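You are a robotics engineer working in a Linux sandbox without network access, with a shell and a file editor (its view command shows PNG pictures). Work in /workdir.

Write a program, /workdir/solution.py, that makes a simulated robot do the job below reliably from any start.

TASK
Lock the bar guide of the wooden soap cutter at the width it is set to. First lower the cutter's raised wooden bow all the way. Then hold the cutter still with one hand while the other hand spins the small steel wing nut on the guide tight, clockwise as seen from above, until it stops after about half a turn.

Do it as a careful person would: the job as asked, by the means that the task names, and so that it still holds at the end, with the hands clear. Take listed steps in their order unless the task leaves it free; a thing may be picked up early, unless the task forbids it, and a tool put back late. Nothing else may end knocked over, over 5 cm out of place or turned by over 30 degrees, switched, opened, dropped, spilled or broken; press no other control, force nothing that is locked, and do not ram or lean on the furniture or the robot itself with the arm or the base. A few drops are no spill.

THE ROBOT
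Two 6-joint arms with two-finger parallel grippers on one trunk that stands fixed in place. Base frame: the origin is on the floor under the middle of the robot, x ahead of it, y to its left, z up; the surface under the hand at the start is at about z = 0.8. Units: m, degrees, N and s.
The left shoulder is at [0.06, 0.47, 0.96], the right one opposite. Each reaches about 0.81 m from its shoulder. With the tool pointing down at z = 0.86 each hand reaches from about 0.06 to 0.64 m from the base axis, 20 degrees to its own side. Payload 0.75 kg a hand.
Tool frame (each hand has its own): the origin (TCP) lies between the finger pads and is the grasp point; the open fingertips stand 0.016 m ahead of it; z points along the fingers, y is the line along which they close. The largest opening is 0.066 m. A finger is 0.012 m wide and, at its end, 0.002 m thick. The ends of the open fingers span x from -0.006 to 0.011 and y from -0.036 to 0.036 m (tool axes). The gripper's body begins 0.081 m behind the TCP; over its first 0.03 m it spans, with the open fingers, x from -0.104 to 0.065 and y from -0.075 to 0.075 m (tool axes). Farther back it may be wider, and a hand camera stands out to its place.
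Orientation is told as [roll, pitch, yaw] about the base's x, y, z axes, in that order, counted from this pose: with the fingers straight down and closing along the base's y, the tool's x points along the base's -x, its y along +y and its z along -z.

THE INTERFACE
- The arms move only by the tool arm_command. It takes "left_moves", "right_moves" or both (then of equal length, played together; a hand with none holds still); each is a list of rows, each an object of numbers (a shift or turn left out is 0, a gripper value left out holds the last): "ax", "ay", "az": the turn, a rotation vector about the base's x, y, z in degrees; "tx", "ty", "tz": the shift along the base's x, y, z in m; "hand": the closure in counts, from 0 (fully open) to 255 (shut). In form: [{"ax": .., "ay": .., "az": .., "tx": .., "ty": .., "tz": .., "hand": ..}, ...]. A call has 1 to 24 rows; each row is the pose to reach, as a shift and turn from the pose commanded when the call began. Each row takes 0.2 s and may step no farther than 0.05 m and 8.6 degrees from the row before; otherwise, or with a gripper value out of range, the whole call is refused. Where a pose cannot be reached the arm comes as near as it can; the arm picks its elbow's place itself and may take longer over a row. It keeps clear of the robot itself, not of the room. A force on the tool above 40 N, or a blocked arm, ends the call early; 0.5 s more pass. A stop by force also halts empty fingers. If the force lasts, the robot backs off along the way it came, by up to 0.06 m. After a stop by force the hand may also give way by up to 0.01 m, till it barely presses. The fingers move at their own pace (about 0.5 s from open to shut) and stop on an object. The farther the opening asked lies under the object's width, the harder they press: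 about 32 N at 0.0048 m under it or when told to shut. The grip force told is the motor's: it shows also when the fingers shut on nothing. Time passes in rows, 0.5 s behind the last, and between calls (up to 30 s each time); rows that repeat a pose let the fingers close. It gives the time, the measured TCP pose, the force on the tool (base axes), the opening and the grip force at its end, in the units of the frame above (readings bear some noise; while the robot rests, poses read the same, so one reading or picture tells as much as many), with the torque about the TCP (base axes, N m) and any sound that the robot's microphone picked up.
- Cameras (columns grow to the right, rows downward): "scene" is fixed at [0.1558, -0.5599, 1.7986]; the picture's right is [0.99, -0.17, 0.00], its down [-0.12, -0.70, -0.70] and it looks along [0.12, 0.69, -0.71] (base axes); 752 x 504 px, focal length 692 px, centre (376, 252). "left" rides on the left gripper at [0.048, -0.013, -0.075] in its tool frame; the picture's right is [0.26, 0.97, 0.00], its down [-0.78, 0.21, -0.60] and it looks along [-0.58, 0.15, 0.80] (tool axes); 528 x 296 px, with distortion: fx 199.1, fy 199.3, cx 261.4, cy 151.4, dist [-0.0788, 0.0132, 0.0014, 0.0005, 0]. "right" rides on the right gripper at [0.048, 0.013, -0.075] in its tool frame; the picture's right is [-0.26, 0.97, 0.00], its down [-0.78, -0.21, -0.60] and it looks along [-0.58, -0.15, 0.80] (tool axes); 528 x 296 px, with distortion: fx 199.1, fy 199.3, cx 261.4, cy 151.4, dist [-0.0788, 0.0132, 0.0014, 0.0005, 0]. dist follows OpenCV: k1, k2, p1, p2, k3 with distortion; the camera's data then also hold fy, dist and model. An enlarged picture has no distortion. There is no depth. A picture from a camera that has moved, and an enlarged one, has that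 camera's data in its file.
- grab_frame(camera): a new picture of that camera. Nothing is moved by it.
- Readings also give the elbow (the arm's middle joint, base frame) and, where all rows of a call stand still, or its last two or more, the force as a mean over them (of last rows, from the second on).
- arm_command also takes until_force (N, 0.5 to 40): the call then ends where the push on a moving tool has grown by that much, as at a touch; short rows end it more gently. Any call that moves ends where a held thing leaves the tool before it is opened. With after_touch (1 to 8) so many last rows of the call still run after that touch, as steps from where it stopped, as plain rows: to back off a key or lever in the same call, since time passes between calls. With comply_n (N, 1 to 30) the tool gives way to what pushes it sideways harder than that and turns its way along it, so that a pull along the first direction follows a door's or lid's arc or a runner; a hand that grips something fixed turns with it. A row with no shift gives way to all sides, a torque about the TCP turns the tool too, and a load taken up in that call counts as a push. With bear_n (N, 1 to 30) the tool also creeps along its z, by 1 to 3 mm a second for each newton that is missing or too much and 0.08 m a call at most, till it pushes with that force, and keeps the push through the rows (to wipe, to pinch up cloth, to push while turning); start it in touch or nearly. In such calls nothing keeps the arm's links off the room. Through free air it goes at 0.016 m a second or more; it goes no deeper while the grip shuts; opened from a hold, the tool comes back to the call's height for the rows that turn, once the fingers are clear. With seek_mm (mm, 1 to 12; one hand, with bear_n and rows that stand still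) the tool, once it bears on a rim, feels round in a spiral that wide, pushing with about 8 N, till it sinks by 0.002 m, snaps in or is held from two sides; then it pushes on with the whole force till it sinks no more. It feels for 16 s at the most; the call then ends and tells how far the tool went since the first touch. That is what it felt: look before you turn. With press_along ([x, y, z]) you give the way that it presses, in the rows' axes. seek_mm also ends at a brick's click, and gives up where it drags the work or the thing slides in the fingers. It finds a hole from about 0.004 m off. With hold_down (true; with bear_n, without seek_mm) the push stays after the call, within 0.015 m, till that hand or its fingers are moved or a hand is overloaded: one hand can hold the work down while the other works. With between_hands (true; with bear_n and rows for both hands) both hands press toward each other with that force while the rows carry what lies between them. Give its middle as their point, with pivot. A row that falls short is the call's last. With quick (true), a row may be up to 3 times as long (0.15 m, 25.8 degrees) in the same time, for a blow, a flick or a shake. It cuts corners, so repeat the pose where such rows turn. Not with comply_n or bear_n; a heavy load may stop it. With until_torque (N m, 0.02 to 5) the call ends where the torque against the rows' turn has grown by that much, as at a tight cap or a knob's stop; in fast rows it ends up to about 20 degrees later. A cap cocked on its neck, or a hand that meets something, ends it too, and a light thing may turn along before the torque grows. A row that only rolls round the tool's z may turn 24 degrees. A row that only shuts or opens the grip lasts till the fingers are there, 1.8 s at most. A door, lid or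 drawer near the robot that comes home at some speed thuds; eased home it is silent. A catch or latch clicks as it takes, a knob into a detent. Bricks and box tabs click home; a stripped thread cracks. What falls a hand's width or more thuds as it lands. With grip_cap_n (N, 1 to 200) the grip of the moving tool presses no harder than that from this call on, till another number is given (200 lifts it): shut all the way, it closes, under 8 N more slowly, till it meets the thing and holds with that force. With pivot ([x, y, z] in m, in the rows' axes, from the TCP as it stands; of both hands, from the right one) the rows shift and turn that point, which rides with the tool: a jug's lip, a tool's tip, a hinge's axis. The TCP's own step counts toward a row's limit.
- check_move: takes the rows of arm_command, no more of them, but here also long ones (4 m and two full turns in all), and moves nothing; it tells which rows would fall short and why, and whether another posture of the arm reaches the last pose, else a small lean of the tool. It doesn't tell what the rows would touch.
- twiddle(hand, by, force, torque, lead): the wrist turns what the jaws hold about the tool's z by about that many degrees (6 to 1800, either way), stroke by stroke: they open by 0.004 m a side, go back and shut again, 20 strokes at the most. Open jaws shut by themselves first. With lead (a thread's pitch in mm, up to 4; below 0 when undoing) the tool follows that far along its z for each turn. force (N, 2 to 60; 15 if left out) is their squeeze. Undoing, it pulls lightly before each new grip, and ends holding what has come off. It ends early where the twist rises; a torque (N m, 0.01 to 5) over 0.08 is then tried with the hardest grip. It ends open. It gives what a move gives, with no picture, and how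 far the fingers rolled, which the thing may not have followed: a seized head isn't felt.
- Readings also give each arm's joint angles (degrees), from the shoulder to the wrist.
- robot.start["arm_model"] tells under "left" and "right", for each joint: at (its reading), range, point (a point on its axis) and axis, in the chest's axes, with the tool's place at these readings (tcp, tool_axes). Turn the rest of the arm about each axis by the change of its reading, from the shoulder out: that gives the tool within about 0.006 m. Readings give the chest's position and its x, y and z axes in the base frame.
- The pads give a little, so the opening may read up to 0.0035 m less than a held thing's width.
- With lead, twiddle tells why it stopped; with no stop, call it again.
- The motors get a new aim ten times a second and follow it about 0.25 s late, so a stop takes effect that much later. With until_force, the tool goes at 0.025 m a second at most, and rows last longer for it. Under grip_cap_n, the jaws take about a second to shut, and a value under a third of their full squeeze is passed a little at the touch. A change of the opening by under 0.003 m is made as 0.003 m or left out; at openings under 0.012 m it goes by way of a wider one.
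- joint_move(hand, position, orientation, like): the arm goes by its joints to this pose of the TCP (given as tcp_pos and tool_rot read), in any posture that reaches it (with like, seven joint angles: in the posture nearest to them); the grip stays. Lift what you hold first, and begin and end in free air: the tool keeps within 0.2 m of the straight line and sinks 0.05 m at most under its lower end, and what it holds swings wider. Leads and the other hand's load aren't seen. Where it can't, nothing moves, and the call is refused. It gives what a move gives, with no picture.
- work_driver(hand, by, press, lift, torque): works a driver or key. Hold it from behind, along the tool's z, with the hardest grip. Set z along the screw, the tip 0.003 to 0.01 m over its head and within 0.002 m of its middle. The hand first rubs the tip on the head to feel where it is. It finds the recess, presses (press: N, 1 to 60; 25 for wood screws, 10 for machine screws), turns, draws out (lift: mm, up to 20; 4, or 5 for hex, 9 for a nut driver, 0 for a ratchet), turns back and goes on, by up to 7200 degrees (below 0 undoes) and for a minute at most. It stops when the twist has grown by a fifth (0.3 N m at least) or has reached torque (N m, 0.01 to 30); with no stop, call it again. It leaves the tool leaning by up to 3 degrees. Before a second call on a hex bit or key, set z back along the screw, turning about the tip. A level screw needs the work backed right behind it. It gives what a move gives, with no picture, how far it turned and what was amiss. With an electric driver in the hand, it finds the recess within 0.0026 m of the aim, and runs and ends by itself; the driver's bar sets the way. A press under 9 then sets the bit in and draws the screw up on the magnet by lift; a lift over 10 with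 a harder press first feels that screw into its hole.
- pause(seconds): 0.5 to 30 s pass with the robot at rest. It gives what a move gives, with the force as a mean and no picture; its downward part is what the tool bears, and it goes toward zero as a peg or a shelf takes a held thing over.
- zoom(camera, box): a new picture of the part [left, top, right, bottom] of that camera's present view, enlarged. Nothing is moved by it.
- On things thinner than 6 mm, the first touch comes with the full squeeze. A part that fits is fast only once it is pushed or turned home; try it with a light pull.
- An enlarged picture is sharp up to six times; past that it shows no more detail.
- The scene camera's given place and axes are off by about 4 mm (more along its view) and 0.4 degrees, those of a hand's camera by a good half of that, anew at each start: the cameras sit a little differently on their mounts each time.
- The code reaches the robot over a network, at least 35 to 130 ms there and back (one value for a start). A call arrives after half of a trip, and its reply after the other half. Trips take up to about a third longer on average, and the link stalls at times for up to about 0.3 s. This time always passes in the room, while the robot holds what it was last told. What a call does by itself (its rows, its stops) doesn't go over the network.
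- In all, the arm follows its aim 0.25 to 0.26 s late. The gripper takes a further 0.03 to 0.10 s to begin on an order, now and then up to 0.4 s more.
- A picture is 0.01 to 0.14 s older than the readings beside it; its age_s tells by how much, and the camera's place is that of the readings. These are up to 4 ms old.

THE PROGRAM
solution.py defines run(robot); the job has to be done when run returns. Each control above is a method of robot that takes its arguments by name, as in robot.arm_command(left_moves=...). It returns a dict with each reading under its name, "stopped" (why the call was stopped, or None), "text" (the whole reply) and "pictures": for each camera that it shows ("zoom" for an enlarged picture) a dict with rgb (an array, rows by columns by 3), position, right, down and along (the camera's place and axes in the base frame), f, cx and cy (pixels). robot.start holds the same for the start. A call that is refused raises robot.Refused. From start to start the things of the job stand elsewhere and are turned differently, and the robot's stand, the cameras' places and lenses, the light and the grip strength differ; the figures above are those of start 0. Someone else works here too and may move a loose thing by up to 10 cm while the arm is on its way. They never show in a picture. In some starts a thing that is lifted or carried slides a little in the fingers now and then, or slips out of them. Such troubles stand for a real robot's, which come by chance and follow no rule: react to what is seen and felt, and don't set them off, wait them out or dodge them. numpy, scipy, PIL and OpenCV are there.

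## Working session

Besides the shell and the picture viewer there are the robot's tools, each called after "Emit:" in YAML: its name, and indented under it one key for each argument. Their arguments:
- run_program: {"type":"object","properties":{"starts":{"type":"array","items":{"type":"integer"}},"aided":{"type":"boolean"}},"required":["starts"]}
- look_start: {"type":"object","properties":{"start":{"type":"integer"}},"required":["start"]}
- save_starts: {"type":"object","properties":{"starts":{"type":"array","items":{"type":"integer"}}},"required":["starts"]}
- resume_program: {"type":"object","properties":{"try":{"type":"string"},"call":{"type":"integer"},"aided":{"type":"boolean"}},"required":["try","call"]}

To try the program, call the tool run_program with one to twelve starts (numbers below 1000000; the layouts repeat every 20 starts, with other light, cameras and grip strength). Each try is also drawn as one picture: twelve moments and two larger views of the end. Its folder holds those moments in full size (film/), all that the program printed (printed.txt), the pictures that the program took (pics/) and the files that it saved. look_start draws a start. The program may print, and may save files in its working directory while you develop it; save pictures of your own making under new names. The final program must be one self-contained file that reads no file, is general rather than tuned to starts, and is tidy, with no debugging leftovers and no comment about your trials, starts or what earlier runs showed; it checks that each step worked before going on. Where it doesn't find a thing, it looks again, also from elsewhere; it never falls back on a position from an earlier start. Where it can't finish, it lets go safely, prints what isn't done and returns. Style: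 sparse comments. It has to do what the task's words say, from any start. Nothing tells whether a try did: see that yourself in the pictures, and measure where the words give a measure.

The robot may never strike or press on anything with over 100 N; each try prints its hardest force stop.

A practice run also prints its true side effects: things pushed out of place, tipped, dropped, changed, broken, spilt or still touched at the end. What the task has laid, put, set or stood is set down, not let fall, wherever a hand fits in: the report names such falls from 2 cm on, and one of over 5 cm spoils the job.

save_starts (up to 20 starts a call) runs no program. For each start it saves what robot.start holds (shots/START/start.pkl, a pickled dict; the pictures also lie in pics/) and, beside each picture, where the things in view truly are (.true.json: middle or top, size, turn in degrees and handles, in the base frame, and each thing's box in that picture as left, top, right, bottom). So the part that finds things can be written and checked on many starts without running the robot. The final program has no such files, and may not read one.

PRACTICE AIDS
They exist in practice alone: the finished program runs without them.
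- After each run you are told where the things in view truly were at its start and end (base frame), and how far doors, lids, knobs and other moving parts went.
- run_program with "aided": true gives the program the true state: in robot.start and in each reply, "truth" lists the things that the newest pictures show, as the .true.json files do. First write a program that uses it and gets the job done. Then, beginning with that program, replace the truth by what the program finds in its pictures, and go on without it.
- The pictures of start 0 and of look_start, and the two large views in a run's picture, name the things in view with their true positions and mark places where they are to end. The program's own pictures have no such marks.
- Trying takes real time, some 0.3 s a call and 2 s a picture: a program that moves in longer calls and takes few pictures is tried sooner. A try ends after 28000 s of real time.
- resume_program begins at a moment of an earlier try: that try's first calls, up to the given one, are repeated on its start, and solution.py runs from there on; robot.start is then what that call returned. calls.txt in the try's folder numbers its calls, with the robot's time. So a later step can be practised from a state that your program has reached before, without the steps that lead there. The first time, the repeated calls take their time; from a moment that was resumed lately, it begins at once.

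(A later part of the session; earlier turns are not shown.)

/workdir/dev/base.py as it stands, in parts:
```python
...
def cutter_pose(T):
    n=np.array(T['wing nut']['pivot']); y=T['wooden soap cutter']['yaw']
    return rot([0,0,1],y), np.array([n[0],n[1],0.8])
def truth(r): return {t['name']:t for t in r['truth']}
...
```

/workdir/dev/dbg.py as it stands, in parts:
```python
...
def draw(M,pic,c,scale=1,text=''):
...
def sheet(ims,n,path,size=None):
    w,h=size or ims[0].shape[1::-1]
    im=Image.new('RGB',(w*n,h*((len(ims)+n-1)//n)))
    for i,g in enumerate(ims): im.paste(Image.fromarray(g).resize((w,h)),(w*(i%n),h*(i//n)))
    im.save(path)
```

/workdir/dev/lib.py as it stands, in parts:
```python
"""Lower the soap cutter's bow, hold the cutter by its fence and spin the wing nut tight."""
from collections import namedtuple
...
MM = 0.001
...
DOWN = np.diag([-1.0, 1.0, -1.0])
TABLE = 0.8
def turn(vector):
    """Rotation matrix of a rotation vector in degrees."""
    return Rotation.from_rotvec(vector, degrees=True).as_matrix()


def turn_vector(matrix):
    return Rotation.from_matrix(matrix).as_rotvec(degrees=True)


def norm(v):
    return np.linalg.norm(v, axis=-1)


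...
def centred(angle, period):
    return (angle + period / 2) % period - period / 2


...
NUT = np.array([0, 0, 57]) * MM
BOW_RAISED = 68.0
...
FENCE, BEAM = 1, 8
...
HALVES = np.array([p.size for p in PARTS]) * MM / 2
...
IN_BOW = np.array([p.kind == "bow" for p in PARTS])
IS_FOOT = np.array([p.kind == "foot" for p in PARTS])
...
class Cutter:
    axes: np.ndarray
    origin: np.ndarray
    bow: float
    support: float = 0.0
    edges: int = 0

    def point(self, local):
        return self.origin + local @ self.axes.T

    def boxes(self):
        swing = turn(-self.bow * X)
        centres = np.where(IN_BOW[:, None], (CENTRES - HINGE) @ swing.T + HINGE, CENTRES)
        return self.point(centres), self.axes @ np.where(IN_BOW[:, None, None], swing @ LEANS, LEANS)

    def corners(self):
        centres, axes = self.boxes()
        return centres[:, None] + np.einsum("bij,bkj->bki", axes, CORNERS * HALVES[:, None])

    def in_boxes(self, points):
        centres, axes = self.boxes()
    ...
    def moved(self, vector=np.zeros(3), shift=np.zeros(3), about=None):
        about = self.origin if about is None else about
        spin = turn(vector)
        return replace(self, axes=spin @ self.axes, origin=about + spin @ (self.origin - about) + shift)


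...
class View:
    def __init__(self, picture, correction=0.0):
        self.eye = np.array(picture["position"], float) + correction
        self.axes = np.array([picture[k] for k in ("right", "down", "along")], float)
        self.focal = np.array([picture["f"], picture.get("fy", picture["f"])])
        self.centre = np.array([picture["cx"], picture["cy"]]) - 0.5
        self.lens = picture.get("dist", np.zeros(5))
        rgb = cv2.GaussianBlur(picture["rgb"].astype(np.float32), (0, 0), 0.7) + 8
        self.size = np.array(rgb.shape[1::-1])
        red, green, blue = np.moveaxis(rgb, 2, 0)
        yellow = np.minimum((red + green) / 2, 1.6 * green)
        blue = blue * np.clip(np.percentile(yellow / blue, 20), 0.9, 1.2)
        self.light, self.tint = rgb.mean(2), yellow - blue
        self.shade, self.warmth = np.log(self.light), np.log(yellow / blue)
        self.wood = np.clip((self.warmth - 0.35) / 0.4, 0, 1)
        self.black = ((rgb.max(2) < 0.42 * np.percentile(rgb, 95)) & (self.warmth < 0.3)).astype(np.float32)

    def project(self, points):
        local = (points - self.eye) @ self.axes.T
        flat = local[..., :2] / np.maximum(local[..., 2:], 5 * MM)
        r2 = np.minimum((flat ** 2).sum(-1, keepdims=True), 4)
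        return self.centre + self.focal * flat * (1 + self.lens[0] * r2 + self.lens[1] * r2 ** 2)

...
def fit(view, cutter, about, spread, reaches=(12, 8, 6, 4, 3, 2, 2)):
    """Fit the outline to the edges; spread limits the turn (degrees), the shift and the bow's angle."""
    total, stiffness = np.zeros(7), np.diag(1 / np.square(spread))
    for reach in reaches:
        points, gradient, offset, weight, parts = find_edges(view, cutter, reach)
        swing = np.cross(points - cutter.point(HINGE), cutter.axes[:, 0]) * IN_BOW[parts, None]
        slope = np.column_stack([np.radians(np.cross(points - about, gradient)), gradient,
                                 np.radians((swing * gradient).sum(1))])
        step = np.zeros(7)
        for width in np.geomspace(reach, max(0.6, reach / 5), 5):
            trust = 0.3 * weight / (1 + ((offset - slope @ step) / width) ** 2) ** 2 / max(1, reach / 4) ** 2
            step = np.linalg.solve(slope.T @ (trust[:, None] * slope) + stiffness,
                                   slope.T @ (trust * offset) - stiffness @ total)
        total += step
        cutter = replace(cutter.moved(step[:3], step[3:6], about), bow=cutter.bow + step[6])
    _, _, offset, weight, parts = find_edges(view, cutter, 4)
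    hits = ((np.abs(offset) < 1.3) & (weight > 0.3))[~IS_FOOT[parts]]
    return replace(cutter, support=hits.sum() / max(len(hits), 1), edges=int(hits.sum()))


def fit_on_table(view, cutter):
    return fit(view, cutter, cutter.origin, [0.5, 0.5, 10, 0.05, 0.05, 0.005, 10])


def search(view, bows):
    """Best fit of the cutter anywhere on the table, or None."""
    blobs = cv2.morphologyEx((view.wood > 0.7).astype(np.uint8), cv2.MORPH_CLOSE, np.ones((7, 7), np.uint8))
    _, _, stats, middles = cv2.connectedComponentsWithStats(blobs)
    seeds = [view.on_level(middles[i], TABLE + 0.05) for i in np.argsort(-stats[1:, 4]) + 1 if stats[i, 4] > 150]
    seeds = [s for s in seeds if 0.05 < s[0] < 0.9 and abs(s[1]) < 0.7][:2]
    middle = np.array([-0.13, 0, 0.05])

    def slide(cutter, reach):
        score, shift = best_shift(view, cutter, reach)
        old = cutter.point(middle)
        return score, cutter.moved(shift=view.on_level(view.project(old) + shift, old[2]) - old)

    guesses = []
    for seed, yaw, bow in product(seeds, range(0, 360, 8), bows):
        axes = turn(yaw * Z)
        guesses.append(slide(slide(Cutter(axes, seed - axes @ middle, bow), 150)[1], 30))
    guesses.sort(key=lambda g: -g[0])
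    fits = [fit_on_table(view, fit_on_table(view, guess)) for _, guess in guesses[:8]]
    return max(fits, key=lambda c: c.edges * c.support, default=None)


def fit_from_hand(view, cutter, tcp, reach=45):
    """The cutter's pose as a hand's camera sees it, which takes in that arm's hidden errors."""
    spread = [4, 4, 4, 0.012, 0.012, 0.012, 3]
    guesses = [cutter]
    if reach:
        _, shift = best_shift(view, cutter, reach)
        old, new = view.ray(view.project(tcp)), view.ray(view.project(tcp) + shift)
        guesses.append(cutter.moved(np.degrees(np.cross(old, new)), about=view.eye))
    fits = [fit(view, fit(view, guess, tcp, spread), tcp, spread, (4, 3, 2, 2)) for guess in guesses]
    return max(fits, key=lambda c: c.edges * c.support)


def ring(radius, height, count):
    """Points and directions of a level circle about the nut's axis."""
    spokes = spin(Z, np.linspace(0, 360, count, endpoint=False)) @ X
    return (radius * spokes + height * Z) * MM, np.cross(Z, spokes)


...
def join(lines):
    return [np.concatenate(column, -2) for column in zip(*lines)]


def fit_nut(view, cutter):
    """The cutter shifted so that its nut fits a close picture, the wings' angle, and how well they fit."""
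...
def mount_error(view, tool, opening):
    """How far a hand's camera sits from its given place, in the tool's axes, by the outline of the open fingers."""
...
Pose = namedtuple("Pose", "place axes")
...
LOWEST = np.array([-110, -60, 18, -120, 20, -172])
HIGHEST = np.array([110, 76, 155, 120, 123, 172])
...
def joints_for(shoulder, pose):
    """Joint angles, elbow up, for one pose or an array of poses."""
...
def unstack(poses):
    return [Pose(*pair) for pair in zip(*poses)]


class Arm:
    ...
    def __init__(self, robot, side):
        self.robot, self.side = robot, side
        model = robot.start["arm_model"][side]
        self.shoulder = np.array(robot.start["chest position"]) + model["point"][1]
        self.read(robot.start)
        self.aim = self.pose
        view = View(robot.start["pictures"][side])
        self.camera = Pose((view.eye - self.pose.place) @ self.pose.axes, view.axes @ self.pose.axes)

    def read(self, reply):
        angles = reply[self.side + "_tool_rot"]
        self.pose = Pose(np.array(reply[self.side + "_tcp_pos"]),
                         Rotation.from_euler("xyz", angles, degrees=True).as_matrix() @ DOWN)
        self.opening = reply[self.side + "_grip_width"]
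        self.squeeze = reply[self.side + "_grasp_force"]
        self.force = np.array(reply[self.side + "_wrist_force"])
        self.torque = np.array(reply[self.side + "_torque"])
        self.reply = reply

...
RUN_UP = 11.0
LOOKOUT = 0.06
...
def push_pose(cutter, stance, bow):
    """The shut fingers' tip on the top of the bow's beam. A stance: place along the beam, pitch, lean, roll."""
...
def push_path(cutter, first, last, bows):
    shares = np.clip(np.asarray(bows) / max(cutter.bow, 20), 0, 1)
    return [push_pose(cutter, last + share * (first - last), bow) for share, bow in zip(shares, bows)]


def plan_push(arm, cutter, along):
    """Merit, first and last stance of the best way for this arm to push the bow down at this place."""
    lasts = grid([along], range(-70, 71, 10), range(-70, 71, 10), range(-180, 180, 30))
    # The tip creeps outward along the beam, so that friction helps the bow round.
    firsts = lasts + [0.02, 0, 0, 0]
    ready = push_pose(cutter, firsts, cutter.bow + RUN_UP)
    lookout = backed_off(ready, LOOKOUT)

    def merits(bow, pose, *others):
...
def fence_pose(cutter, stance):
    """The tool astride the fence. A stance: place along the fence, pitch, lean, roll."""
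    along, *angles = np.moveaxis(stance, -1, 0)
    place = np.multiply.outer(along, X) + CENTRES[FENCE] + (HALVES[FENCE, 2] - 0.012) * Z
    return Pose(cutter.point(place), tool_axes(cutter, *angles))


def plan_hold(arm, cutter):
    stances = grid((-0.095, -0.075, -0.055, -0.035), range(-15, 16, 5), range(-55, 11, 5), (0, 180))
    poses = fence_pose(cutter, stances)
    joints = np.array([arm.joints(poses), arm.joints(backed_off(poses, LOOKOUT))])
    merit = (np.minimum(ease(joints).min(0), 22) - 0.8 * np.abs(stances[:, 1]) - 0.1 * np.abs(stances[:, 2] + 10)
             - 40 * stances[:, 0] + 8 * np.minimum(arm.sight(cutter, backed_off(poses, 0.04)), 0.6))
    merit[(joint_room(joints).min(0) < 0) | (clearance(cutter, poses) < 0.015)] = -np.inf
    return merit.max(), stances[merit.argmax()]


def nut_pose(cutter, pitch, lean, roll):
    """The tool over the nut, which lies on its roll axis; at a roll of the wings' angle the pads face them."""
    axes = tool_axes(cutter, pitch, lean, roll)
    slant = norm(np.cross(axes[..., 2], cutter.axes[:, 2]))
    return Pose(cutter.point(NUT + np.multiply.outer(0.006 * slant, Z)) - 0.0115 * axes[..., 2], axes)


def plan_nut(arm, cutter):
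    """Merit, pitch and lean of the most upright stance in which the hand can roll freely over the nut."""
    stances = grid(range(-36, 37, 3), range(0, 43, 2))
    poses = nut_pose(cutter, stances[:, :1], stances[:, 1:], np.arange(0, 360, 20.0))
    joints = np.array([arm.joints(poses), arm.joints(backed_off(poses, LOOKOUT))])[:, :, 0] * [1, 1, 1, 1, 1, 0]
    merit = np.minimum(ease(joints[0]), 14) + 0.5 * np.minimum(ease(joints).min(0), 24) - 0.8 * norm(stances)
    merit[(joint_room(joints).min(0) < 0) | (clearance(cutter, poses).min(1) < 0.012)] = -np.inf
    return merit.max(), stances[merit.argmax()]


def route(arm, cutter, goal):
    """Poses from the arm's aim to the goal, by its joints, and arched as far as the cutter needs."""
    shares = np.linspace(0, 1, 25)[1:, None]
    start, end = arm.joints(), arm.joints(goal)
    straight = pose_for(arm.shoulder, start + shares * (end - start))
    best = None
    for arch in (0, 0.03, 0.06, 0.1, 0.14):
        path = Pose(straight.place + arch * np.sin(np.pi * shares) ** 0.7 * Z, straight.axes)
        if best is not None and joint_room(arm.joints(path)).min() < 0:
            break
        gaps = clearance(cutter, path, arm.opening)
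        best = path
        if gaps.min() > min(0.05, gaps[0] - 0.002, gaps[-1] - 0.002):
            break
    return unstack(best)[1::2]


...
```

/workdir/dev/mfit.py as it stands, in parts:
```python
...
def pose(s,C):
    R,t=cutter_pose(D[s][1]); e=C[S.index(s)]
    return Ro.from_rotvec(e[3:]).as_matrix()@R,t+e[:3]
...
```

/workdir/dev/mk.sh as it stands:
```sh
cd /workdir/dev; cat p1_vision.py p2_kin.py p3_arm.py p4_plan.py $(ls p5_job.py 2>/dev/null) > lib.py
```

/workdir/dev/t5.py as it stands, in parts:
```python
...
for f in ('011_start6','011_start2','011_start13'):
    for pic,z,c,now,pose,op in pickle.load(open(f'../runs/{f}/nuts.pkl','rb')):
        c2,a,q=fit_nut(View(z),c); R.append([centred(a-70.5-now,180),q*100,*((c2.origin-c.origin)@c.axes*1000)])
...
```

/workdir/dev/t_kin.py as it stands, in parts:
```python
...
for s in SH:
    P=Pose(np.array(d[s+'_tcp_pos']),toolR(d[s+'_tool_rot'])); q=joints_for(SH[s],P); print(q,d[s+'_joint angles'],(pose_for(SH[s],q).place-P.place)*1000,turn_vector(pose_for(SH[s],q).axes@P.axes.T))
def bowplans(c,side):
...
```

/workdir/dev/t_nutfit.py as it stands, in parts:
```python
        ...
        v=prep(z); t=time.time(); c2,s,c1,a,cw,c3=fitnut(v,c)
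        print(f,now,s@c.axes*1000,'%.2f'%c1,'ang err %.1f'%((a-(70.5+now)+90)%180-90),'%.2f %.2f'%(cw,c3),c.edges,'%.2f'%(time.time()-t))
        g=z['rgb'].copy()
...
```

```bash
cd /workdir/dev; python - <<'EOF'
s=open('p1_vision.py').read()
s=s.replace('''    edges: int = 0

''','''    edges: int = 0
    bow_edges: int = 0

    @property
    def evidence(self):
        return self.edges * self.support

''')
s=s.replace('''    hits = ((np.abs(offset) < 1.3) & (weight > 0.3))[~IS_FOOT[parts]]
    return replace(cutter, support=hits.sum() / max(len(hits), 1), edges=int(hits.sum()))
''','''    hits = (np.abs(offset) < 1.3) & (weight > 0.3) & ~IS_FOOT[parts]
    return replace(cutter, support=hits.sum() / max((~IS_FOOT[parts]).sum(), 1), edges=hits.sum(),
                   bow_edges=hits[IN_BOW[parts]].sum())


def best_of(fits):
    return max(fits, key=lambda cutter: cutter.evidence, default=None)
''')
s=s.replace('''def search(view, bows):
    """Best fit of the cutter anywhere on the table, or None."""''','''def search(view, hint=None):
    """Best fit of the cutter anywhere on the table, its bow at any angle, or None."""''')
s=s.replace("product(seeds, range(0, 360, 8), bows)","product(seeds, range(0, 360, 8), (0, BOW_RAISED))")
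s=s.replace('''    fits = [fit_on_table(view, fit_on_table(view, guess)) for _, guess in guesses[:8]]
    return max(fits, key=lambda c: c.edges * c.support, default=None)
''','''    found = best_of(fit_on_table(view, fit_on_table(view, guess)) for _, guess in guesses[:8])
    return best_of(fit_on_table(view, replace(guess, bow=bow))
                   for guess in (found, hint) if guess for bow in np.linspace(0, BOW_RAISED, 7))
''')
s=s.replace('''    fits = [fit(view, fit(view, guess, tcp, spread), tcp, spread, (4, 3, 2, 2)) for guess in guesses]
    return max(fits, key=lambda c: c.edges * c.support)
''','''    return best_of(fit(view, fit(view, guess, tcp, spread), tcp, spread, (4, 3, 2, 2)) for guess in guesses)
''')
open('p1_vision.py','w').write(s)
EOF
cat > p3_arm.py <<'EOF'


# ---------------------------------------------------------------- moving

OPEN = 0.066


class Setback(Exception):
    """A step went otherwise than it should."""


def between(start, end, share):
    return Pose(start.place + share * (end.place - start.place),
                turn(share * turn_vector(end.axes @ start.axes.T)) @ start.axes)


def backed_off(pose, distance):
    return Pose(pose.place - distance * pose.axes[..., 2], pose.axes)


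def raised(pose, height):
    return Pose(pose.place + height * Z, pose.axes)


def rolled(pose, angle):
    return Pose(pose.place, pose.axes @ turn(angle * Z))


class Arm:
    """One arm: its readings, and its aim, which is the pose last commanded."""

    def __init__(self, robot, side):
        self.robot, self.side = robot, side
        self.shoulder = np.array(robot.start["chest position"]) + robot.start["arm_model"][side]["point"][1]
        self.read(robot.start)
        self.aim = self.pose
        view = View(robot.start["pictures"][side])
        self.camera = Pose((view.eye - self.pose.place) @ self.pose.axes, view.axes @ self.pose.axes)
        self.mount = mount_error(view, self.pose, self.opening)

    def read(self, reply):
        angles = reply[self.side + "_tool_rot"]
        self.pose = Pose(np.array(reply[self.side + "_tcp_pos"]),
                         Rotation.from_euler("xyz", angles, degrees=True).as_matrix() @ DOWN)
        self.opening = reply[self.side + "_grip_width"]
        self.roll = reply[self.side + "_joint angles"][-1]
        self.reply = reply

    @property
    def trail(self):
        return self.pose.place - self.aim.place

    def joints(self, pose):
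        return joints_for(self.shoulder, pose)

    def aim_for(self, pose):
        """The aim that takes the tool to this pose if it trails as it does now."""
        return Pose(pose.place - self.trail, self.aim.axes @ self.pose.axes.T @ pose.axes)

    def play(self, poses, opening=None, step=0.015, swing=7.0, **options):
        """Go through the poses; tells why the arm stopped early, if it did."""
        path = []
        for start, end in zip([self.aim] + poses, poses):
            rows = max(norm(end.place - start.place) / step, norm(turn_vector(end.axes @ start.axes.T)) / swing)
            path += [between(start, end, share) for share in np.linspace(0, 1, int(rows) + 2)[1:]]
        while path:
            call, path = path[:24], path[24:]
            moves = [[*(pose.place - self.aim.place), *turn_vector(pose.axes @ self.aim.axes.T)] for pose in call]
            rows = [dict(zip(("tx", "ty", "tz", "ax", "ay", "az"), map(float, move))) for move in moves]
            if opening is not None:
                rows[0]["hand"] = round(255 * (1 - opening / OPEN))
            self.read(self.robot.arm_command(**{self.side + "_moves": rows}, **options))
            self.aim = self.pose if self.reply["stopped"] else call[-1]
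            if self.reply["stopped"]:
                break
        return self.reply["stopped"]

    def move(self, *arguments, **options):
        if stop := self.play(*arguments, **options):
            raise Setback(stop)

    def move_by_joints(self, pose):
        """Unlike rows, this makes the aim known exactly."""
        angles = Rotation.from_matrix(pose.axes @ DOWN).as_euler("xyz", degrees=True)
        self.read(self.robot.joint_move(hand=self.side, position=pose.place.tolist(), orientation=angles.tolist()))
        self.aim = self.pose if self.reply["stopped"] else pose

    def view(self):
        return View(self.robot.grab_frame(camera=self.side)["pictures"][self.side], self.pose.axes @ self.mount)

    def close_view(self, point):
        view, half = self.view(), np.array([80, 45])
        middle = np.clip(view.project(point), half, view.size - half)
        box = [int(v) for v in (*(middle - half), *(middle + half))]
        return View(self.robot.zoom(camera=self.side, box=box)["pictures"]["zoom"], self.pose.axes @ self.mount)

    def sight(self, cutter, poses):
        """Share of the cutter's corners that the hand's camera would have in view beside the fingers."""
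        corners = np.einsum("nki,nij->nkj", cutter.corners().reshape(-1, 3) - poses.place[:, None], poses.axes)
        right, down, ahead = np.moveaxis((corners - self.camera.place) @ self.camera.axes.T, -1, 0)
        aside = np.abs(right)
        return ((aside < 1.3 * ahead) & (down > -0.75 * ahead) & (down < 0.3 * (ahead - aside))).mean(1)
EOF
python - <<'EOF'
s=open('/workdir/dev/p4_plan.py').read()
s=s.replace("start, end = arm.joints(), arm.joints(goal)","start, end = arm.joints(arm.aim), arm.joints(goal)")
s=s.replace("    return unstack(best)[1::2]","    return [Pose(*pair) for pair in zip(*best)][1::2]")
open('/workdir/dev/p4_plan.py','w').write(s)
EOF
cat > p5_job.py <<'EOF'


# ---------------------------------------------------------------- the job

PARKS = [(0.28, 0.42, 1.15), (0.2, 0.62, 1.12), (0.24, 0.25, 1.17)]
NUT_OPENING = 0.024
HOVER = 0.025
HALF_TURN = 180.0


def anchored(cutter, seen, tcp):
    """The cutter as it stands, shifted to where it lies for a hand that has seen it so."""
    return replace(cutter, origin=tcp - cutter.axes @ seen.axes.T @ (tcp - seen.origin))


def apart(one, other):
    return norm(one.corners()[~IN_BOW] - other.corners()[~IN_BOW]).max()


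class Job:
    def __init__(self, robot):
        self.robot = robot
        self.arms = [Arm(robot, side) for side in ("left", "right")]
        self.cutter = None
        self.busy = []  # the arms that are out at the cutter, each with the opening that lets go
        self.pushes = 0
        self.first_wings = None
        self.turned = 0.0
        self.tight = False

    # ---- finding

    def park(self, arm, place=PARKS[0]):
        goal = Pose(np.array(place) * [1, np.sign(arm.shoulder[1]), 1], DOWN)
        arm.move(route(arm, self.cutter, goal) if self.cutter else [goal], OPEN, step=0.04, swing=8)
        arm.move_by_joints(goal)

    def withdraw(self):
        while self.busy:
            arm, opening = self.busy.pop()
            arm.play([arm.aim] * 3, opening)
            arm.play([raised(arm.aim, 0.07)])
            self.park(arm)

    def look(self):
        """The cutter as the scene camera sees it, or None."""
        found = search(View(self.robot.grab_frame(camera="scene")["pictures"]["scene"]), self.cutter)
        return found if found and found.support > 0.5 and found.edges > 100 else None

    def look_from(self, arm):
        """The cutter as a raised hand's camera sees it, or None."""
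        view = arm.view()
        found = search(view, self.cutter)
        found = found and fit_from_hand(view, found, arm.pose.place)
        if not found or found.support < 0.5 or found.edges < 100:
            return None
        level = found.moved(np.degrees(np.cross(found.axes[:, 2], Z)), about=view.eye)
        return level.moved(shift=(TABLE - level.origin[2]) * Z)

    def find(self):
        """Find the cutter and its bow, with the arms elsewhere and by their own cameras if need be."""
        for count, place in enumerate(PARKS):
            for arm in self.arms if count or not self.cutter else ():
                self.park(arm, place)
            found = self.look()
            if found and found.bow_edges > 30:
                self.cutter = found
                return
        found = best_of(filter(None, map(self.look_from, self.arms)))
        if not found or found.bow_edges < 30:
            raise Setback("the cutter is not to be seen")
        self.cutter = found

    def see(self, arm, guess):
        seen = fit_from_hand(arm.view(), guess, arm.pose.place)
        if seen.support < 0.3 or seen.edges < 20:
            raise Setback(f"the {arm.side} hand doesn't see the cutter where it was")
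        return seen

    def see_nut(self, arm, guess):
        seen, wings, quality = fit_nut(arm.close_view(guess.point(NUT)), guess)
        if quality < 0.4:
            raise Setback("the wing nut is not to be seen")
        return seen, wings

    # ---- reaching

    def approach(self, arm, pose, opening):
        """Go to a lookout before the pose and see the cutter from there."""
        self.busy.append((arm, opening))
        arm.move(route(arm, self.cutter, backed_off(pose, LOOKOUT)), opening, step=0.04, swing=8)
        found = self.look()
        if found and apart(found, self.cutter) > 0.02:
            self.cutter = replace(found, bow=self.cutter.bow)
            raise Setback("the cutter has been moved")
        return self.see(arm, self.cutter)

    def reach(self, arm, seen, goal_of, locate, slack):
        """Bring the tool to its goal as the hand's camera shows it; the slack is in the cutter's axes."""
        free_trail = arm.trail
        for count in range(12):
            goal = goal_of(seen)
            miss = (goal.place - arm.pose.place) @ seen.axes
            if count and norm(miss / slack) < 1 + 0.1 * count:
                return seen
            arm.move([arm.aim_for(goal)])
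            if norm(arm.trail - free_trail) > 0.025:
                break
            seen = locate(arm, seen)
        raise Setback(f"the {arm.side} hand doesn't get to its place")

    # ---- the bow

    def bow_is_down(self):
        return self.cutter.bow < 0.4 + 0.4 * self.pushes

    def lower_bow(self):
        plans = [(*plan_push(arm, self.cutter, along), arm) for arm in self.arms for along in (-0.06, -0.035, -0.01)]
        merit, first, last, arm = max(plans, key=lambda plan: plan[0])
        if merit == -np.inf:
            raise Setback("the bow is out of reach")
        bows = np.linspace(self.cutter.bow + RUN_UP, 3, int(self.cutter.bow / 8) + 3)
        seen = self.approach(arm, push_pose(self.cutter, first, bows[0]), 0)
        cutter = anchored(self.cutter, seen, arm.pose.place)
        for bow in [bows[0], *bows]:
            arm.move([arm.aim_for(push_path(cutter, first, last, [bow])[0])], step=0.012)
            if norm(arm.trail) > 0.04:
                raise Setback("the bow doesn't give way")
            new = fit_from_hand(arm.view(), replace(seen, bow=min(bow, self.cutter.bow)), arm.pose.place, reach=0)
            shift = anchored(self.cutter, new, arm.pose.place).origin - cutter.origin
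            if new.support > 0.45 and new.edges > 40 and norm(shift) < 0.015:
                seen, cutter = new, cutter.moved(shift=0.6 * shift)
        self.press_home(arm)
        self.pushes += 1
        self.withdraw()

    def press_home(self, arm):
        """Lower the aim till the fingertips stay well behind it."""
        least = arm.trail[2]
        for _ in range(12):
            arm.move([raised(arm.aim, -0.005)], step=0.003)
            least = min(least, arm.trail[2])
            if arm.trail[2] > least + 0.012:
                break

    # ---- the guide

    def hold(self, arm):
        merit, stance = plan_hold(arm, self.cutter)
        if merit == -np.inf:
            raise Setback("the cutter's fence is out of reach")
        seen = self.approach(arm, fence_pose(self.cutter, stance), OPEN)
        seen = self.reach(arm, seen, lambda c: backed_off(fence_pose(c, stance), 0.035), self.see, 0.008)
        self.reach(arm, seen, lambda c: fence_pose(c, stance), self.see, np.array([5, 1.5, 3]) * MM)
        arm.move([arm.aim] * 3, 0, grip_cap_n=20)
        self.check_hold(arm, arm.reply)

    def check_hold(self, arm, reply):
        arm.read(reply)
        if abs(arm.opening - 2 * HALVES[FENCE, 1]) > 0.005:
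            raise Setback("the hand has no hold of the cutter's fence")

    def measure_turn(self, arm, guess):
        """See the nut from above and bring the count of its turn up to date."""
        seen, wings = self.see_nut(arm, self.see(arm, guess))
        if self.first_wings is None:
            self.first_wings = wings
        self.turned += centred(self.first_wings - wings - self.turned, HALF_TURN)
        return seen, wings

    def tighten(self, arm, holder):
        merit, stance = plan_nut(arm, self.cutter)
        if merit == -np.inf:
            raise Setback("the wing nut is out of reach")

        def unwound(wings):
            """Of the two rolls that face the wings, the one that leaves the wrist more room to turn."""
            def room(roll):
                twist = arm.joints(nut_pose(self.cutter, *stance, roll))[5]
                return (twist > LOWEST[5] + 5, -twist)
            return max(wings, wings + HALF_TURN, key=room)

        def hover(seen, roll):
            def goal_of(c):
                return backed_off(nut_pose(c, *stance, roll), HOVER)
            if norm(turn_vector(goal_of(seen).axes @ arm.pose.axes.T)) > 20 or arm.roll > 20:
                arm.move(route(arm, self.cutter, arm.aim_for(goal_of(seen))))
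            return self.reach(arm, seen, goal_of, self.see, 0.004)

        roll = unwound(90)
        seen = hover(self.approach(arm, nut_pose(self.cutter, *stance, roll), NUT_OPENING), roll)
        seen, wings = self.measure_turn(arm, seen)
        for _ in range(6):
            roll, before = unwound(wings), self.turned
            seen = self.see_nut(arm, hover(seen, roll))[0]
            self.reach(arm, seen, lambda c: nut_pose(c, *stance, roll), lambda *a: self.see_nut(*a)[0],
                       np.array([1.5, 1.5, 2.2]) * MM)
            self.check_hold(holder, arm.reply)
            felt = self.stroke(arm)
            seen, wings = self.measure_turn(arm, seen)
            signs = (felt, abs(centred(self.turned, HALF_TURN)) < 6, self.turned - before < 5)
            if self.turned > 120 and sum(signs) >= 2:
                self.tight = True
                return
        raise Setback("the wing nut hasn't come to a stop")

    def stroke(self, arm):
        """Pinch the nut, roll it clockwise, let go and rise; tells whether its stop was felt."""
        arm.move([arm.aim] * 3, 0, grip_cap_n=10)
        if not 0.0015 < arm.opening < 0.02:
            raise Setback("the fingers have missed the wing nut")
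        held, start = arm.aim, arm.roll
        # The fingers roll on by a good 45 degrees before they bear hard on the wings.
        angle = min(max(HALF_TURN - self.turned, 0) + 56, HIGHEST[5] - start)
        for _ in range(4):
            path = [rolled(held, a) for a in np.arange(angle, arm.roll - start, -5.9)[::-1]]
            stop = arm.play(path or [arm.aim], swing=8, until_torque=0.2) or ""
            if "left the tool" not in stop:
                break
        angle = arm.roll - start
        self.turned += np.clip(angle - 30, 0, HALF_TURN)
        if stop and "torque" not in stop:
            raise Setback(stop)
        arm.move([rolled(held, angle)] * 3, NUT_OPENING)
        arm.move([rolled(held, angle - 15), backed_off(rolled(held, angle - 15), HOVER + 0.005)])
        return bool(stop)

    def lock_guide(self):
        holder, turner = self.arms if self.cutter.axes[1, 0] < 0 else self.arms[::-1]
        self.hold(holder)
        self.tighten(turner, holder)
        self.withdraw()

    # ---- the whole

    def undone(self):
        bow = self.cutter is not None and self.bow_is_down()
        return ["lowering the bow"] * (not bow) + ["tightening the wing nut"] * (not self.tight)

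    def work(self):
        for _ in range(10):
            try:
                self.withdraw()
                self.find()
                if not self.bow_is_down():
                    self.lower_bow()
                elif not self.tight:
                    self.lock_guide()
                else:
                    return
            except (Setback, self.robot.Refused) as why:
                print("Setback:", why)


def run(robot):
    job = Job(robot)
    job.work()
    try:
        job.withdraw()
    except (Setback, robot.Refused) as why:
        print("The hands may not be clear:", why)
    print("Not done: " + " and ".join(job.undone()) if job.undone() else "The bow is down and the wing nut is tight.")
EOF
cat > hooks.py <<'EOF'
# development hooks: logs against the truth, keeps pictures
import numpy as np, pickle, lib, dbg, base, cv2, inspect
np.set_printoptions(precision=1,suppress=True,linewidth=190)
kept=[]; raw=[]; nuts=[]; last={}
def T():
    r=last.get('r')
    if not r or not r.get('truth'): return {}
    last.setdefault('T',{}).update(base.truth(r)); return last['T']
def ts():
    t=T(); c=t.get('wooden soap cutter',{})
    return f"| bow {t.get('cutter bow',{}).get('now')} nut {t.get('wing nut',{}).get('now')} c {c.get('centre',[0,0])[:2]} {c.get('yaw')}"
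def wrap(o,name,after):
    f=getattr(o,name); f=getattr(f,'orig',f)
    def g(*a,**k):
        r=f(*a,**k); after(r,*a,**k); return r
    g.orig=f; setattr(o,name,g)
def who():
    return [f.function for f in inspect.stack()[2:8] if f.filename.endswith('lib.py') and f.function not in ('move','<lambda>','work','run')][:2]
def install(robot):
    kept.clear(); raw.clear(); nuts.clear(); last.clear()
    def vinit(r,self,picture,correction=0.0): self.picture=dict(picture,position=self.eye)
    wrap(lib.View,'__init__',vinit)
    def read(r,self,reply): last['r']=reply
    wrap(lib.Arm,'read',read)
    wrap(lib.Arm,'__init__',lambda r,self,*a:print('mount',self.side,self.mount*1000))
    def fitted(c,view,*a,**k):
        w=who()
        raw.append((w,view.picture,c)); kept.append(dbg.draw(lib,view.picture,c,1,f'{len(kept)} {w[0]}'))
        if c is not None: print(f'  [{len(kept)-1}] {w[0]} o',c.origin*1000,'rot',lib.turn_vector(c.axes),f'bow {c.bow:.1f} s {c.support:.2f} n {c.edges} nb {c.bow_edges}')
    wrap(lib,'search',fitted); wrap(lib,'fit_from_hand',fitted)
    def nut(r,view,guess):
        c,a,q=r; now=T().get('wing nut',{}).get('now')
        print(f'  [{len(kept)}] NUT shift',(c.origin-guess.origin)@c.axes*1000,f'wings {a} q {q:.2f}','err %.1f'%lib.centred(a-70.5-now,180) if now is not None else '')
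        g=view.picture['rgb'].copy(); d=lib.turn(a*lib.Z)@lib.X*0.013
        for p in np.vstack([lib.ring(11,47.5,24)[0],lib.ring(2.6,67.5,8)[0],np.linspace(-d,d,9)+0.063*lib.Z]):
            u=view.project(c.point(p))+.5; cv2.circle(g,(int(u[0]),int(u[1])),1,(0,255,0),-1)
        cv2.putText(g,f'{len(kept)} {now} q{q:.2f}',(4,16),0,0.55,(255,255,0),1); kept.append(g); nuts.append((view.picture,guess,now))
    wrap(lib,'fit_nut',nut)
    def play(stop,arm,poses,*a,**k):
        r=arm.reply; s=arm.side; w=who()
        print(s[0].upper(),'/'.join(w),'t',r['time'],'p',arm.pose.place*1000,'tr',arm.trail*1000,'f',np.array(r[s+'_wrist_force']),'w %.1f q3 %.0f q7 %.0f'%(arm.opening*1000,r[s+'_joint angles'][3],arm.roll),ts(),(stop or '')[:70],[l for l in r['text'].split('\n') if 'sound' in l or 'heard' in l] or '')
    wrap(lib.Arm,'play',play)
    def reach(seen,job,arm,old,goal_of,*a):
        print('   reached',(goal_of(seen).place-arm.pose.place)@seen.axes*1000)
    wrap(lib.Job,'reach',reach)
    wrap(lib.Job,'measure_turn',lambda r,job,*a:print('   TURNED',job.turned))
    wrap(lib,'plan_nut',lambda r,*a:print('plan nut',r)); wrap(lib,'plan_hold',lambda r,*a:print('plan hold',r))
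    wrap(lib,'plan_push',lambda r,arm,c,al:r[0]>0 and print('plan push',arm.side,al,round(r[0],1),r[1][1:],r[2][1:]))
def save():
    for i in range(0,len(kept),20): dbg.sheet(kept[i:i+20],4,f'fits{i//20}.png',(480,269))
    pickle.dump(nuts,open('nuts.pkl','wb'))
    pickle.dump(raw,open('raw.pkl','wb'))
EOF
sh mk.sh; python -c "import lib,hooks"; python -m pyflakes lib.py 2>/dev/null | head
```

```text
(no output)
```

Emit:
run_program:
  starts: [7,13]
  aided: true

```text
start 7: the program ran to its end; ended at 124 s after 104 calls; force stops 0; side effects: none; picture: runs/013_start7/film.png
truly, at the start (base frame, m): cutter bow middle [0.502, 0.064, 0.948], turned to 68.0 degrees (shut 0.0, open 68.0); wooden soap cutter middle [0.366, 0.127, 0.858], turned -86.0 degrees; wing nut middle [0.386, -0.03, 0.854], turned to 180.0 degrees (shut 0.0, open 360.0)
truly, at the end (base frame, m): cutter bow middle [0.376, 0.055, 0.919], turned to -0.0 degrees (shut 0.0, open 68.0); wooden soap cutter middle [0.366, 0.127, 0.858], turned -86.0 degrees; wing nut middle [0.386, -0.03, 0.854], turned to 0.0 degrees (shut 0.0, open 360.0)
truly, parts that move: cutter bow turns from 0 (shut) to 68 (open) degrees: 68 at the start, -0 to 68 on the way, -0 at the end; wing nut turns from 0 (shut) to 360 (open) degrees: 180 at the start, -0 to 180 on the way, 0 at the end
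.4  -3.5 -20.4] f [ 2.6  2.9 -3.7] w 24.5 q3 70 q7 -117 | bow -0.0 nut 180.0 c [0.365, 0.127] -86.0  
  [33] NUT shift [ 0.2  0.1 -0.2] wings 72.0 q 0.70 err 1.5
R reach/tighten t 89.5 p [384.1 -34.5 867.8] tr [ -3.9  -4.5 -24.2] f [ 0.8  0.2 -3.3] w 24.5 q3 70 q7 -117 | bow -0.0 nut 180.0 c [0.365, 0.127] -86.0  
  [34] NUT shift [ 0.1 -0.2  0.1] wings 72.0 q 0.69 err 1.5
R reach/tighten t 91.2 p [384.2 -33.3 869.3] tr [ -5.1  -4.1 -26.7] f [-6.1 -4.6 -7.5] w 24.5 q3 69 q7 -117 | bow -0.0 nut 180.0 c [0.365, 0.127] -86.0  
  [35] NUT shift [-0.3  0.2  0. ] wings 67.5 q 0.70 err -3.0
   reached [0.1 1.3 2.5]
R stroke/tighten t 94.2 p [385.3 -33.5 871.1] tr [ -4.   -4.3 -24.9] f [2.7 4.8 0.1] w 10.2 q3 69 q7 -117 | bow -0.0 nut 180.0 c [0.366, 0.127] -86.0  
R stroke/tighten t 105.0 p [386.9 -35.2 872.7] tr [0. 0. 0.] f [2.7 2.6 1.4] w 11.4 q3 69 q7 94 | bow -0.0 nut -0.0 c [0.365, 0.127] -86.0 stopped in row 14 (right hand): the torque grew by the amount asked; t 
R stroke/tighten t 106.4 p [388.  -32.3 879.1] tr [ -1.3  -3.1 -16.9] f [ 0.  -0.8 -6.7] w 24.2 q3 69 q7 94 | bow -0.0 nut 0.0 c [0.366, 0.127] -86.0  
R stroke/tighten t 108.2 p [386.2 -35.1 909.2] tr [ -2.2   0.2 -16.1] f [-2.9 -2.2 -9.2] w 24.2 q3 67 q7 78 | bow -0.0 nut 0.0 c [0.366, 0.127] -86.0  
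  [36] see o [382.2 -30.5 803.4] rot [ -1.7   2.5 -86.8] bow 0.3 s 0.87 n 120 nb 43
  [37] NUT shift [ 0.5  0.1 -0.9] wings 70.5 q 0.70 err 0.0
   TURNED 181.5
R withdraw/lock_guide t 110.4 p [386.7 -35.1 910.7] tr [ -1.7   0.2 -14.6] f [-1.  -1.4 -8.2] w 24.2 q3 67 q7 78 | bow -0.0 nut 0.0 c [0.366, 0.127] -86.0  
R withdraw/lock_guide t 112.1 p [389.7 -31.7 980.4] tr [  1.3   3.6 -14.9] f [-3.5 -3.8 -9. ] w 24.2 q3 55 q7 80 | bow -0.0 nut 0.0 c [0.366, 0.127] -86.0  
R park/withdraw t 115.9 p [ 289.4 -413.6 1158.6] tr [9.4 6.4 8.6] f [10.1  3.9  9.3] w 66.0 q3 91 q7 13 | bow -0.0 nut 0.0 c [0.366, 0.127] -86.0  
L withdraw/lock_guide t 118.2 p [416.3 293.3 904.7] tr [-1.2  1.  -1.4] f [-5.4  1.1 -3.1] w 66.0 q3 107 q7 -68 | bow -0.0 nut 0.0 c [0.366, 0.127] -86.0  
L withdraw/lock_guide t 119.8 p [416.1 293.  962. ] tr [ -1.4   0.7 -14.1] f [ 0.9 -0.5 -8.6] w 66.0 q3 99 q7 -66 | bow -0.0 nut 0.0 c [0.366, 0.127] -86.0  
L park/withdraw t 122.8 p [ 285.1  416.2 1146.7] tr [ 5.1 -3.8 -3.3] f [ 0.7 -1.6 -7.4] w 66.0 q3 94 q7 13 | bow -0.0 nut 0.0 c [0.366, 0.127] -86.0  
  [38] look o [390.5 -36.1 801.5] rot [ -0.2  -0.4 -85.9] bow -0.3 s 0.69 n 343 nb 107
The bow is down and the wing nut is tight.

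start 13: the program ran to its end; ended at 1295 s after 1255 calls; force stops 0; side effects: none; picture: runs/013_start13/film.png
truly, at the start (base frame, m): cutter bow middle [0.242, 0.215, 0.948], turned to 68.0 degrees (shut 0.0, open 68.0); wooden soap cutter middle [0.358, 0.121, 0.858], turned 80.0 degrees; wing nut middle [0.377, 0.278, 0.854], turned to 180.0 degrees (shut 0.0, open 360.0); steel measuring tablespoon middle [0.542, 0.489, 0.804], turned -82.0 degrees; silicone loaf mould middle [0.548, -0.613, 0.835], turned -89.0 degrees; lavender oil bottle cap middle [0.65, 0.435, 0.88], turned -80.0 degrees
truly, at the end (base frame, m): cutter bow middle [0.333, 0.201, 0.919], turned to -0.0 degrees (shut 0.0, open 68.0); wooden soap cutter middle [0.331, 0.128, 0.858], turned 85.0 degrees; wing nut middle [0.336, 0.286, 0.854], turned to 136.7 degrees (shut 0.0, open 360.0); steel measuring tablespoon middle [0.542, 0.489, 0.804], turned -82.0 degrees
truly, parts that move: cutter bow turns from 0 (shut) to 68 (open) degrees: 68 at the start, -0 to 68 on the way, -0 at the end; wing nut turns from 0 (shut) to 360 (open) degrees: 180 at the start, -0 to 180 on the way, 136.7 at the end; alcohol spray bottle trigger turns from 0 (shut) to 20 (open) degrees: -0 at the start, -0 to -0 on the way, -0 at the end; kitchen scale tare button slides from 0 (shut) to 2 (open) mm: -0 at the start, -0 to -0 on the way, -0 at the end
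 reach/tighten t 1261.9 p [342.2 284.4 883.2] tr [   8.7  -11.  -118.3] f [2.5 0.2 6.8] w 23.7 q3 126 q7 128 | bow -0.0 nut 139.5 c [0.332, 0.128] 85.0  
  [445] NUT shift [ 1.3  0.7 -0.4] wings 30.0 q 0.64 err 0.0
L reach/tighten t 1263.8 p [335.9 286.7 869.1] tr [   8.5  -11.6 -118.5] f [1.9 0.8 7.1] w 23.7 q3 128 q7 130 | bow -0.0 nut 139.5 c [0.332, 0.128] 85.0  
  [446] NUT shift [0.1 0.5 0.3] wings 30.0 q 0.61 err 0.0
   reached [0.6 0.4 0.4]
L stroke/tighten t 1266.8 p [335.6 287.6 867.6] tr [   8.2  -10.7 -120. ] f [-1.4  2.2  3.9] w 10.1 q3 128 q7 131 | bow -0.0 nut 139.5 c [0.332, 0.128] 85.0  
L stroke/tighten t 1270.2 p [336.4 287.4 867. ] tr [   9.   -10.9 -120.6] f [-6.6  6.9  1.9] w 10.1 q3 127 q7 94 | bow -0.0 nut 109.0 c [0.331, 0.128] 85.0  
L stroke/tighten t 1273.6 p [337.3 284.9 865.1] tr [   9.9  -13.4 -122.5] f [12.3 -5.3  3.2] w 24.8 q3 129 q7 166 | bow -0.0 nut 125.1 c [0.331, 0.128] 85.0  
L stroke/tighten t 1274.7 p [337.6 285.6 865.5] tr [  13.2  -18.1 -151.5] f [13.5 -5.6  3.4] w 25.2 q3 129 q7 175 | bow -0.0 nut 134.9 c [0.331, 0.128] 85.0  
  [447] see o [337.5 282.6 800.6] rot [-4.3  0.5 85. ] bow 0.0 s 0.92 n 55 nb 4
  [448] NUT shift [-0.6  1.3 -0.3] wings 25.5 q 0.62 err 0.1
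   TURNED -315.0
L hover/tighten t 1277.5 p [330.9 289.9 865.8] tr [0. 0. 0.] f [ 1.4 -2.6  0.8] w 23.9 q3 129 q7 167 | bow -0.0 nut 136.7 c [0.331, 0.129] 85.0 stopped in row 3 (left hand): the held thing left the tool; the comman 
Setback: stopped in row 3 (left hand): the held thing left the tool; the commanded pose is now the measured one
L withdraw t 1278.6 p [330.9 289.9 865.8] tr [0. 0. 0.] f [ 2.8 -1.   1.4] w 23.9 q3 129 q7 167 | bow -0.0 nut 136.7 c [0.331, 0.128] 85.0  
L withdraw t 1280.2 p [331.7 288.8 926.7] tr [ 0.8 -1.1 -9.1] f [ 1.4 -0.2 -8.8] w 23.9 q3 122 q7 171 | bow -0.0 nut 136.7 c [0.331, 0.128] 85.0  
L park/withdraw t 1285.6 p [ 286.3  418.  1144.4] tr [ 6.3 -2.  -5.6] f [ 0.8 -1.3 -7.6] w 65.5 q3 94 q7 13 | bow -0.0 nut 136.7 c [0.331, 0.128] 85.0  
R withdraw t 1287.9 p [250.5 -10.8 911.3] tr [ -2.   -6.1 -20.5] f [-2.3 -5.7 -2.5] w 65.5 q3 91 q7 -25 | bow -0.0 nut 136.7 c [0.331, 0.128] 85.0  
R withdraw t 1289.5 p [251.1  -9.9 968.1] tr [ -1.4  -5.2 -33.7] f [ 0.7  0.2 -8.4] w 65.5 q3 83 q7 -24 | bow -0.0 nut 136.7 c [0.331, 0.128] 85.0  
R park/withdraw t 1293.7 p [ 283.4 -419.8 1136. ] tr [  3.4   0.2 -14. ] f [9.6 1.7 7.8] w 65.5 q3 97 q7 11 | bow -0.0 nut 136.7 c [0.331, 0.128] 85.0  
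Not done: tightening the wing nut
```

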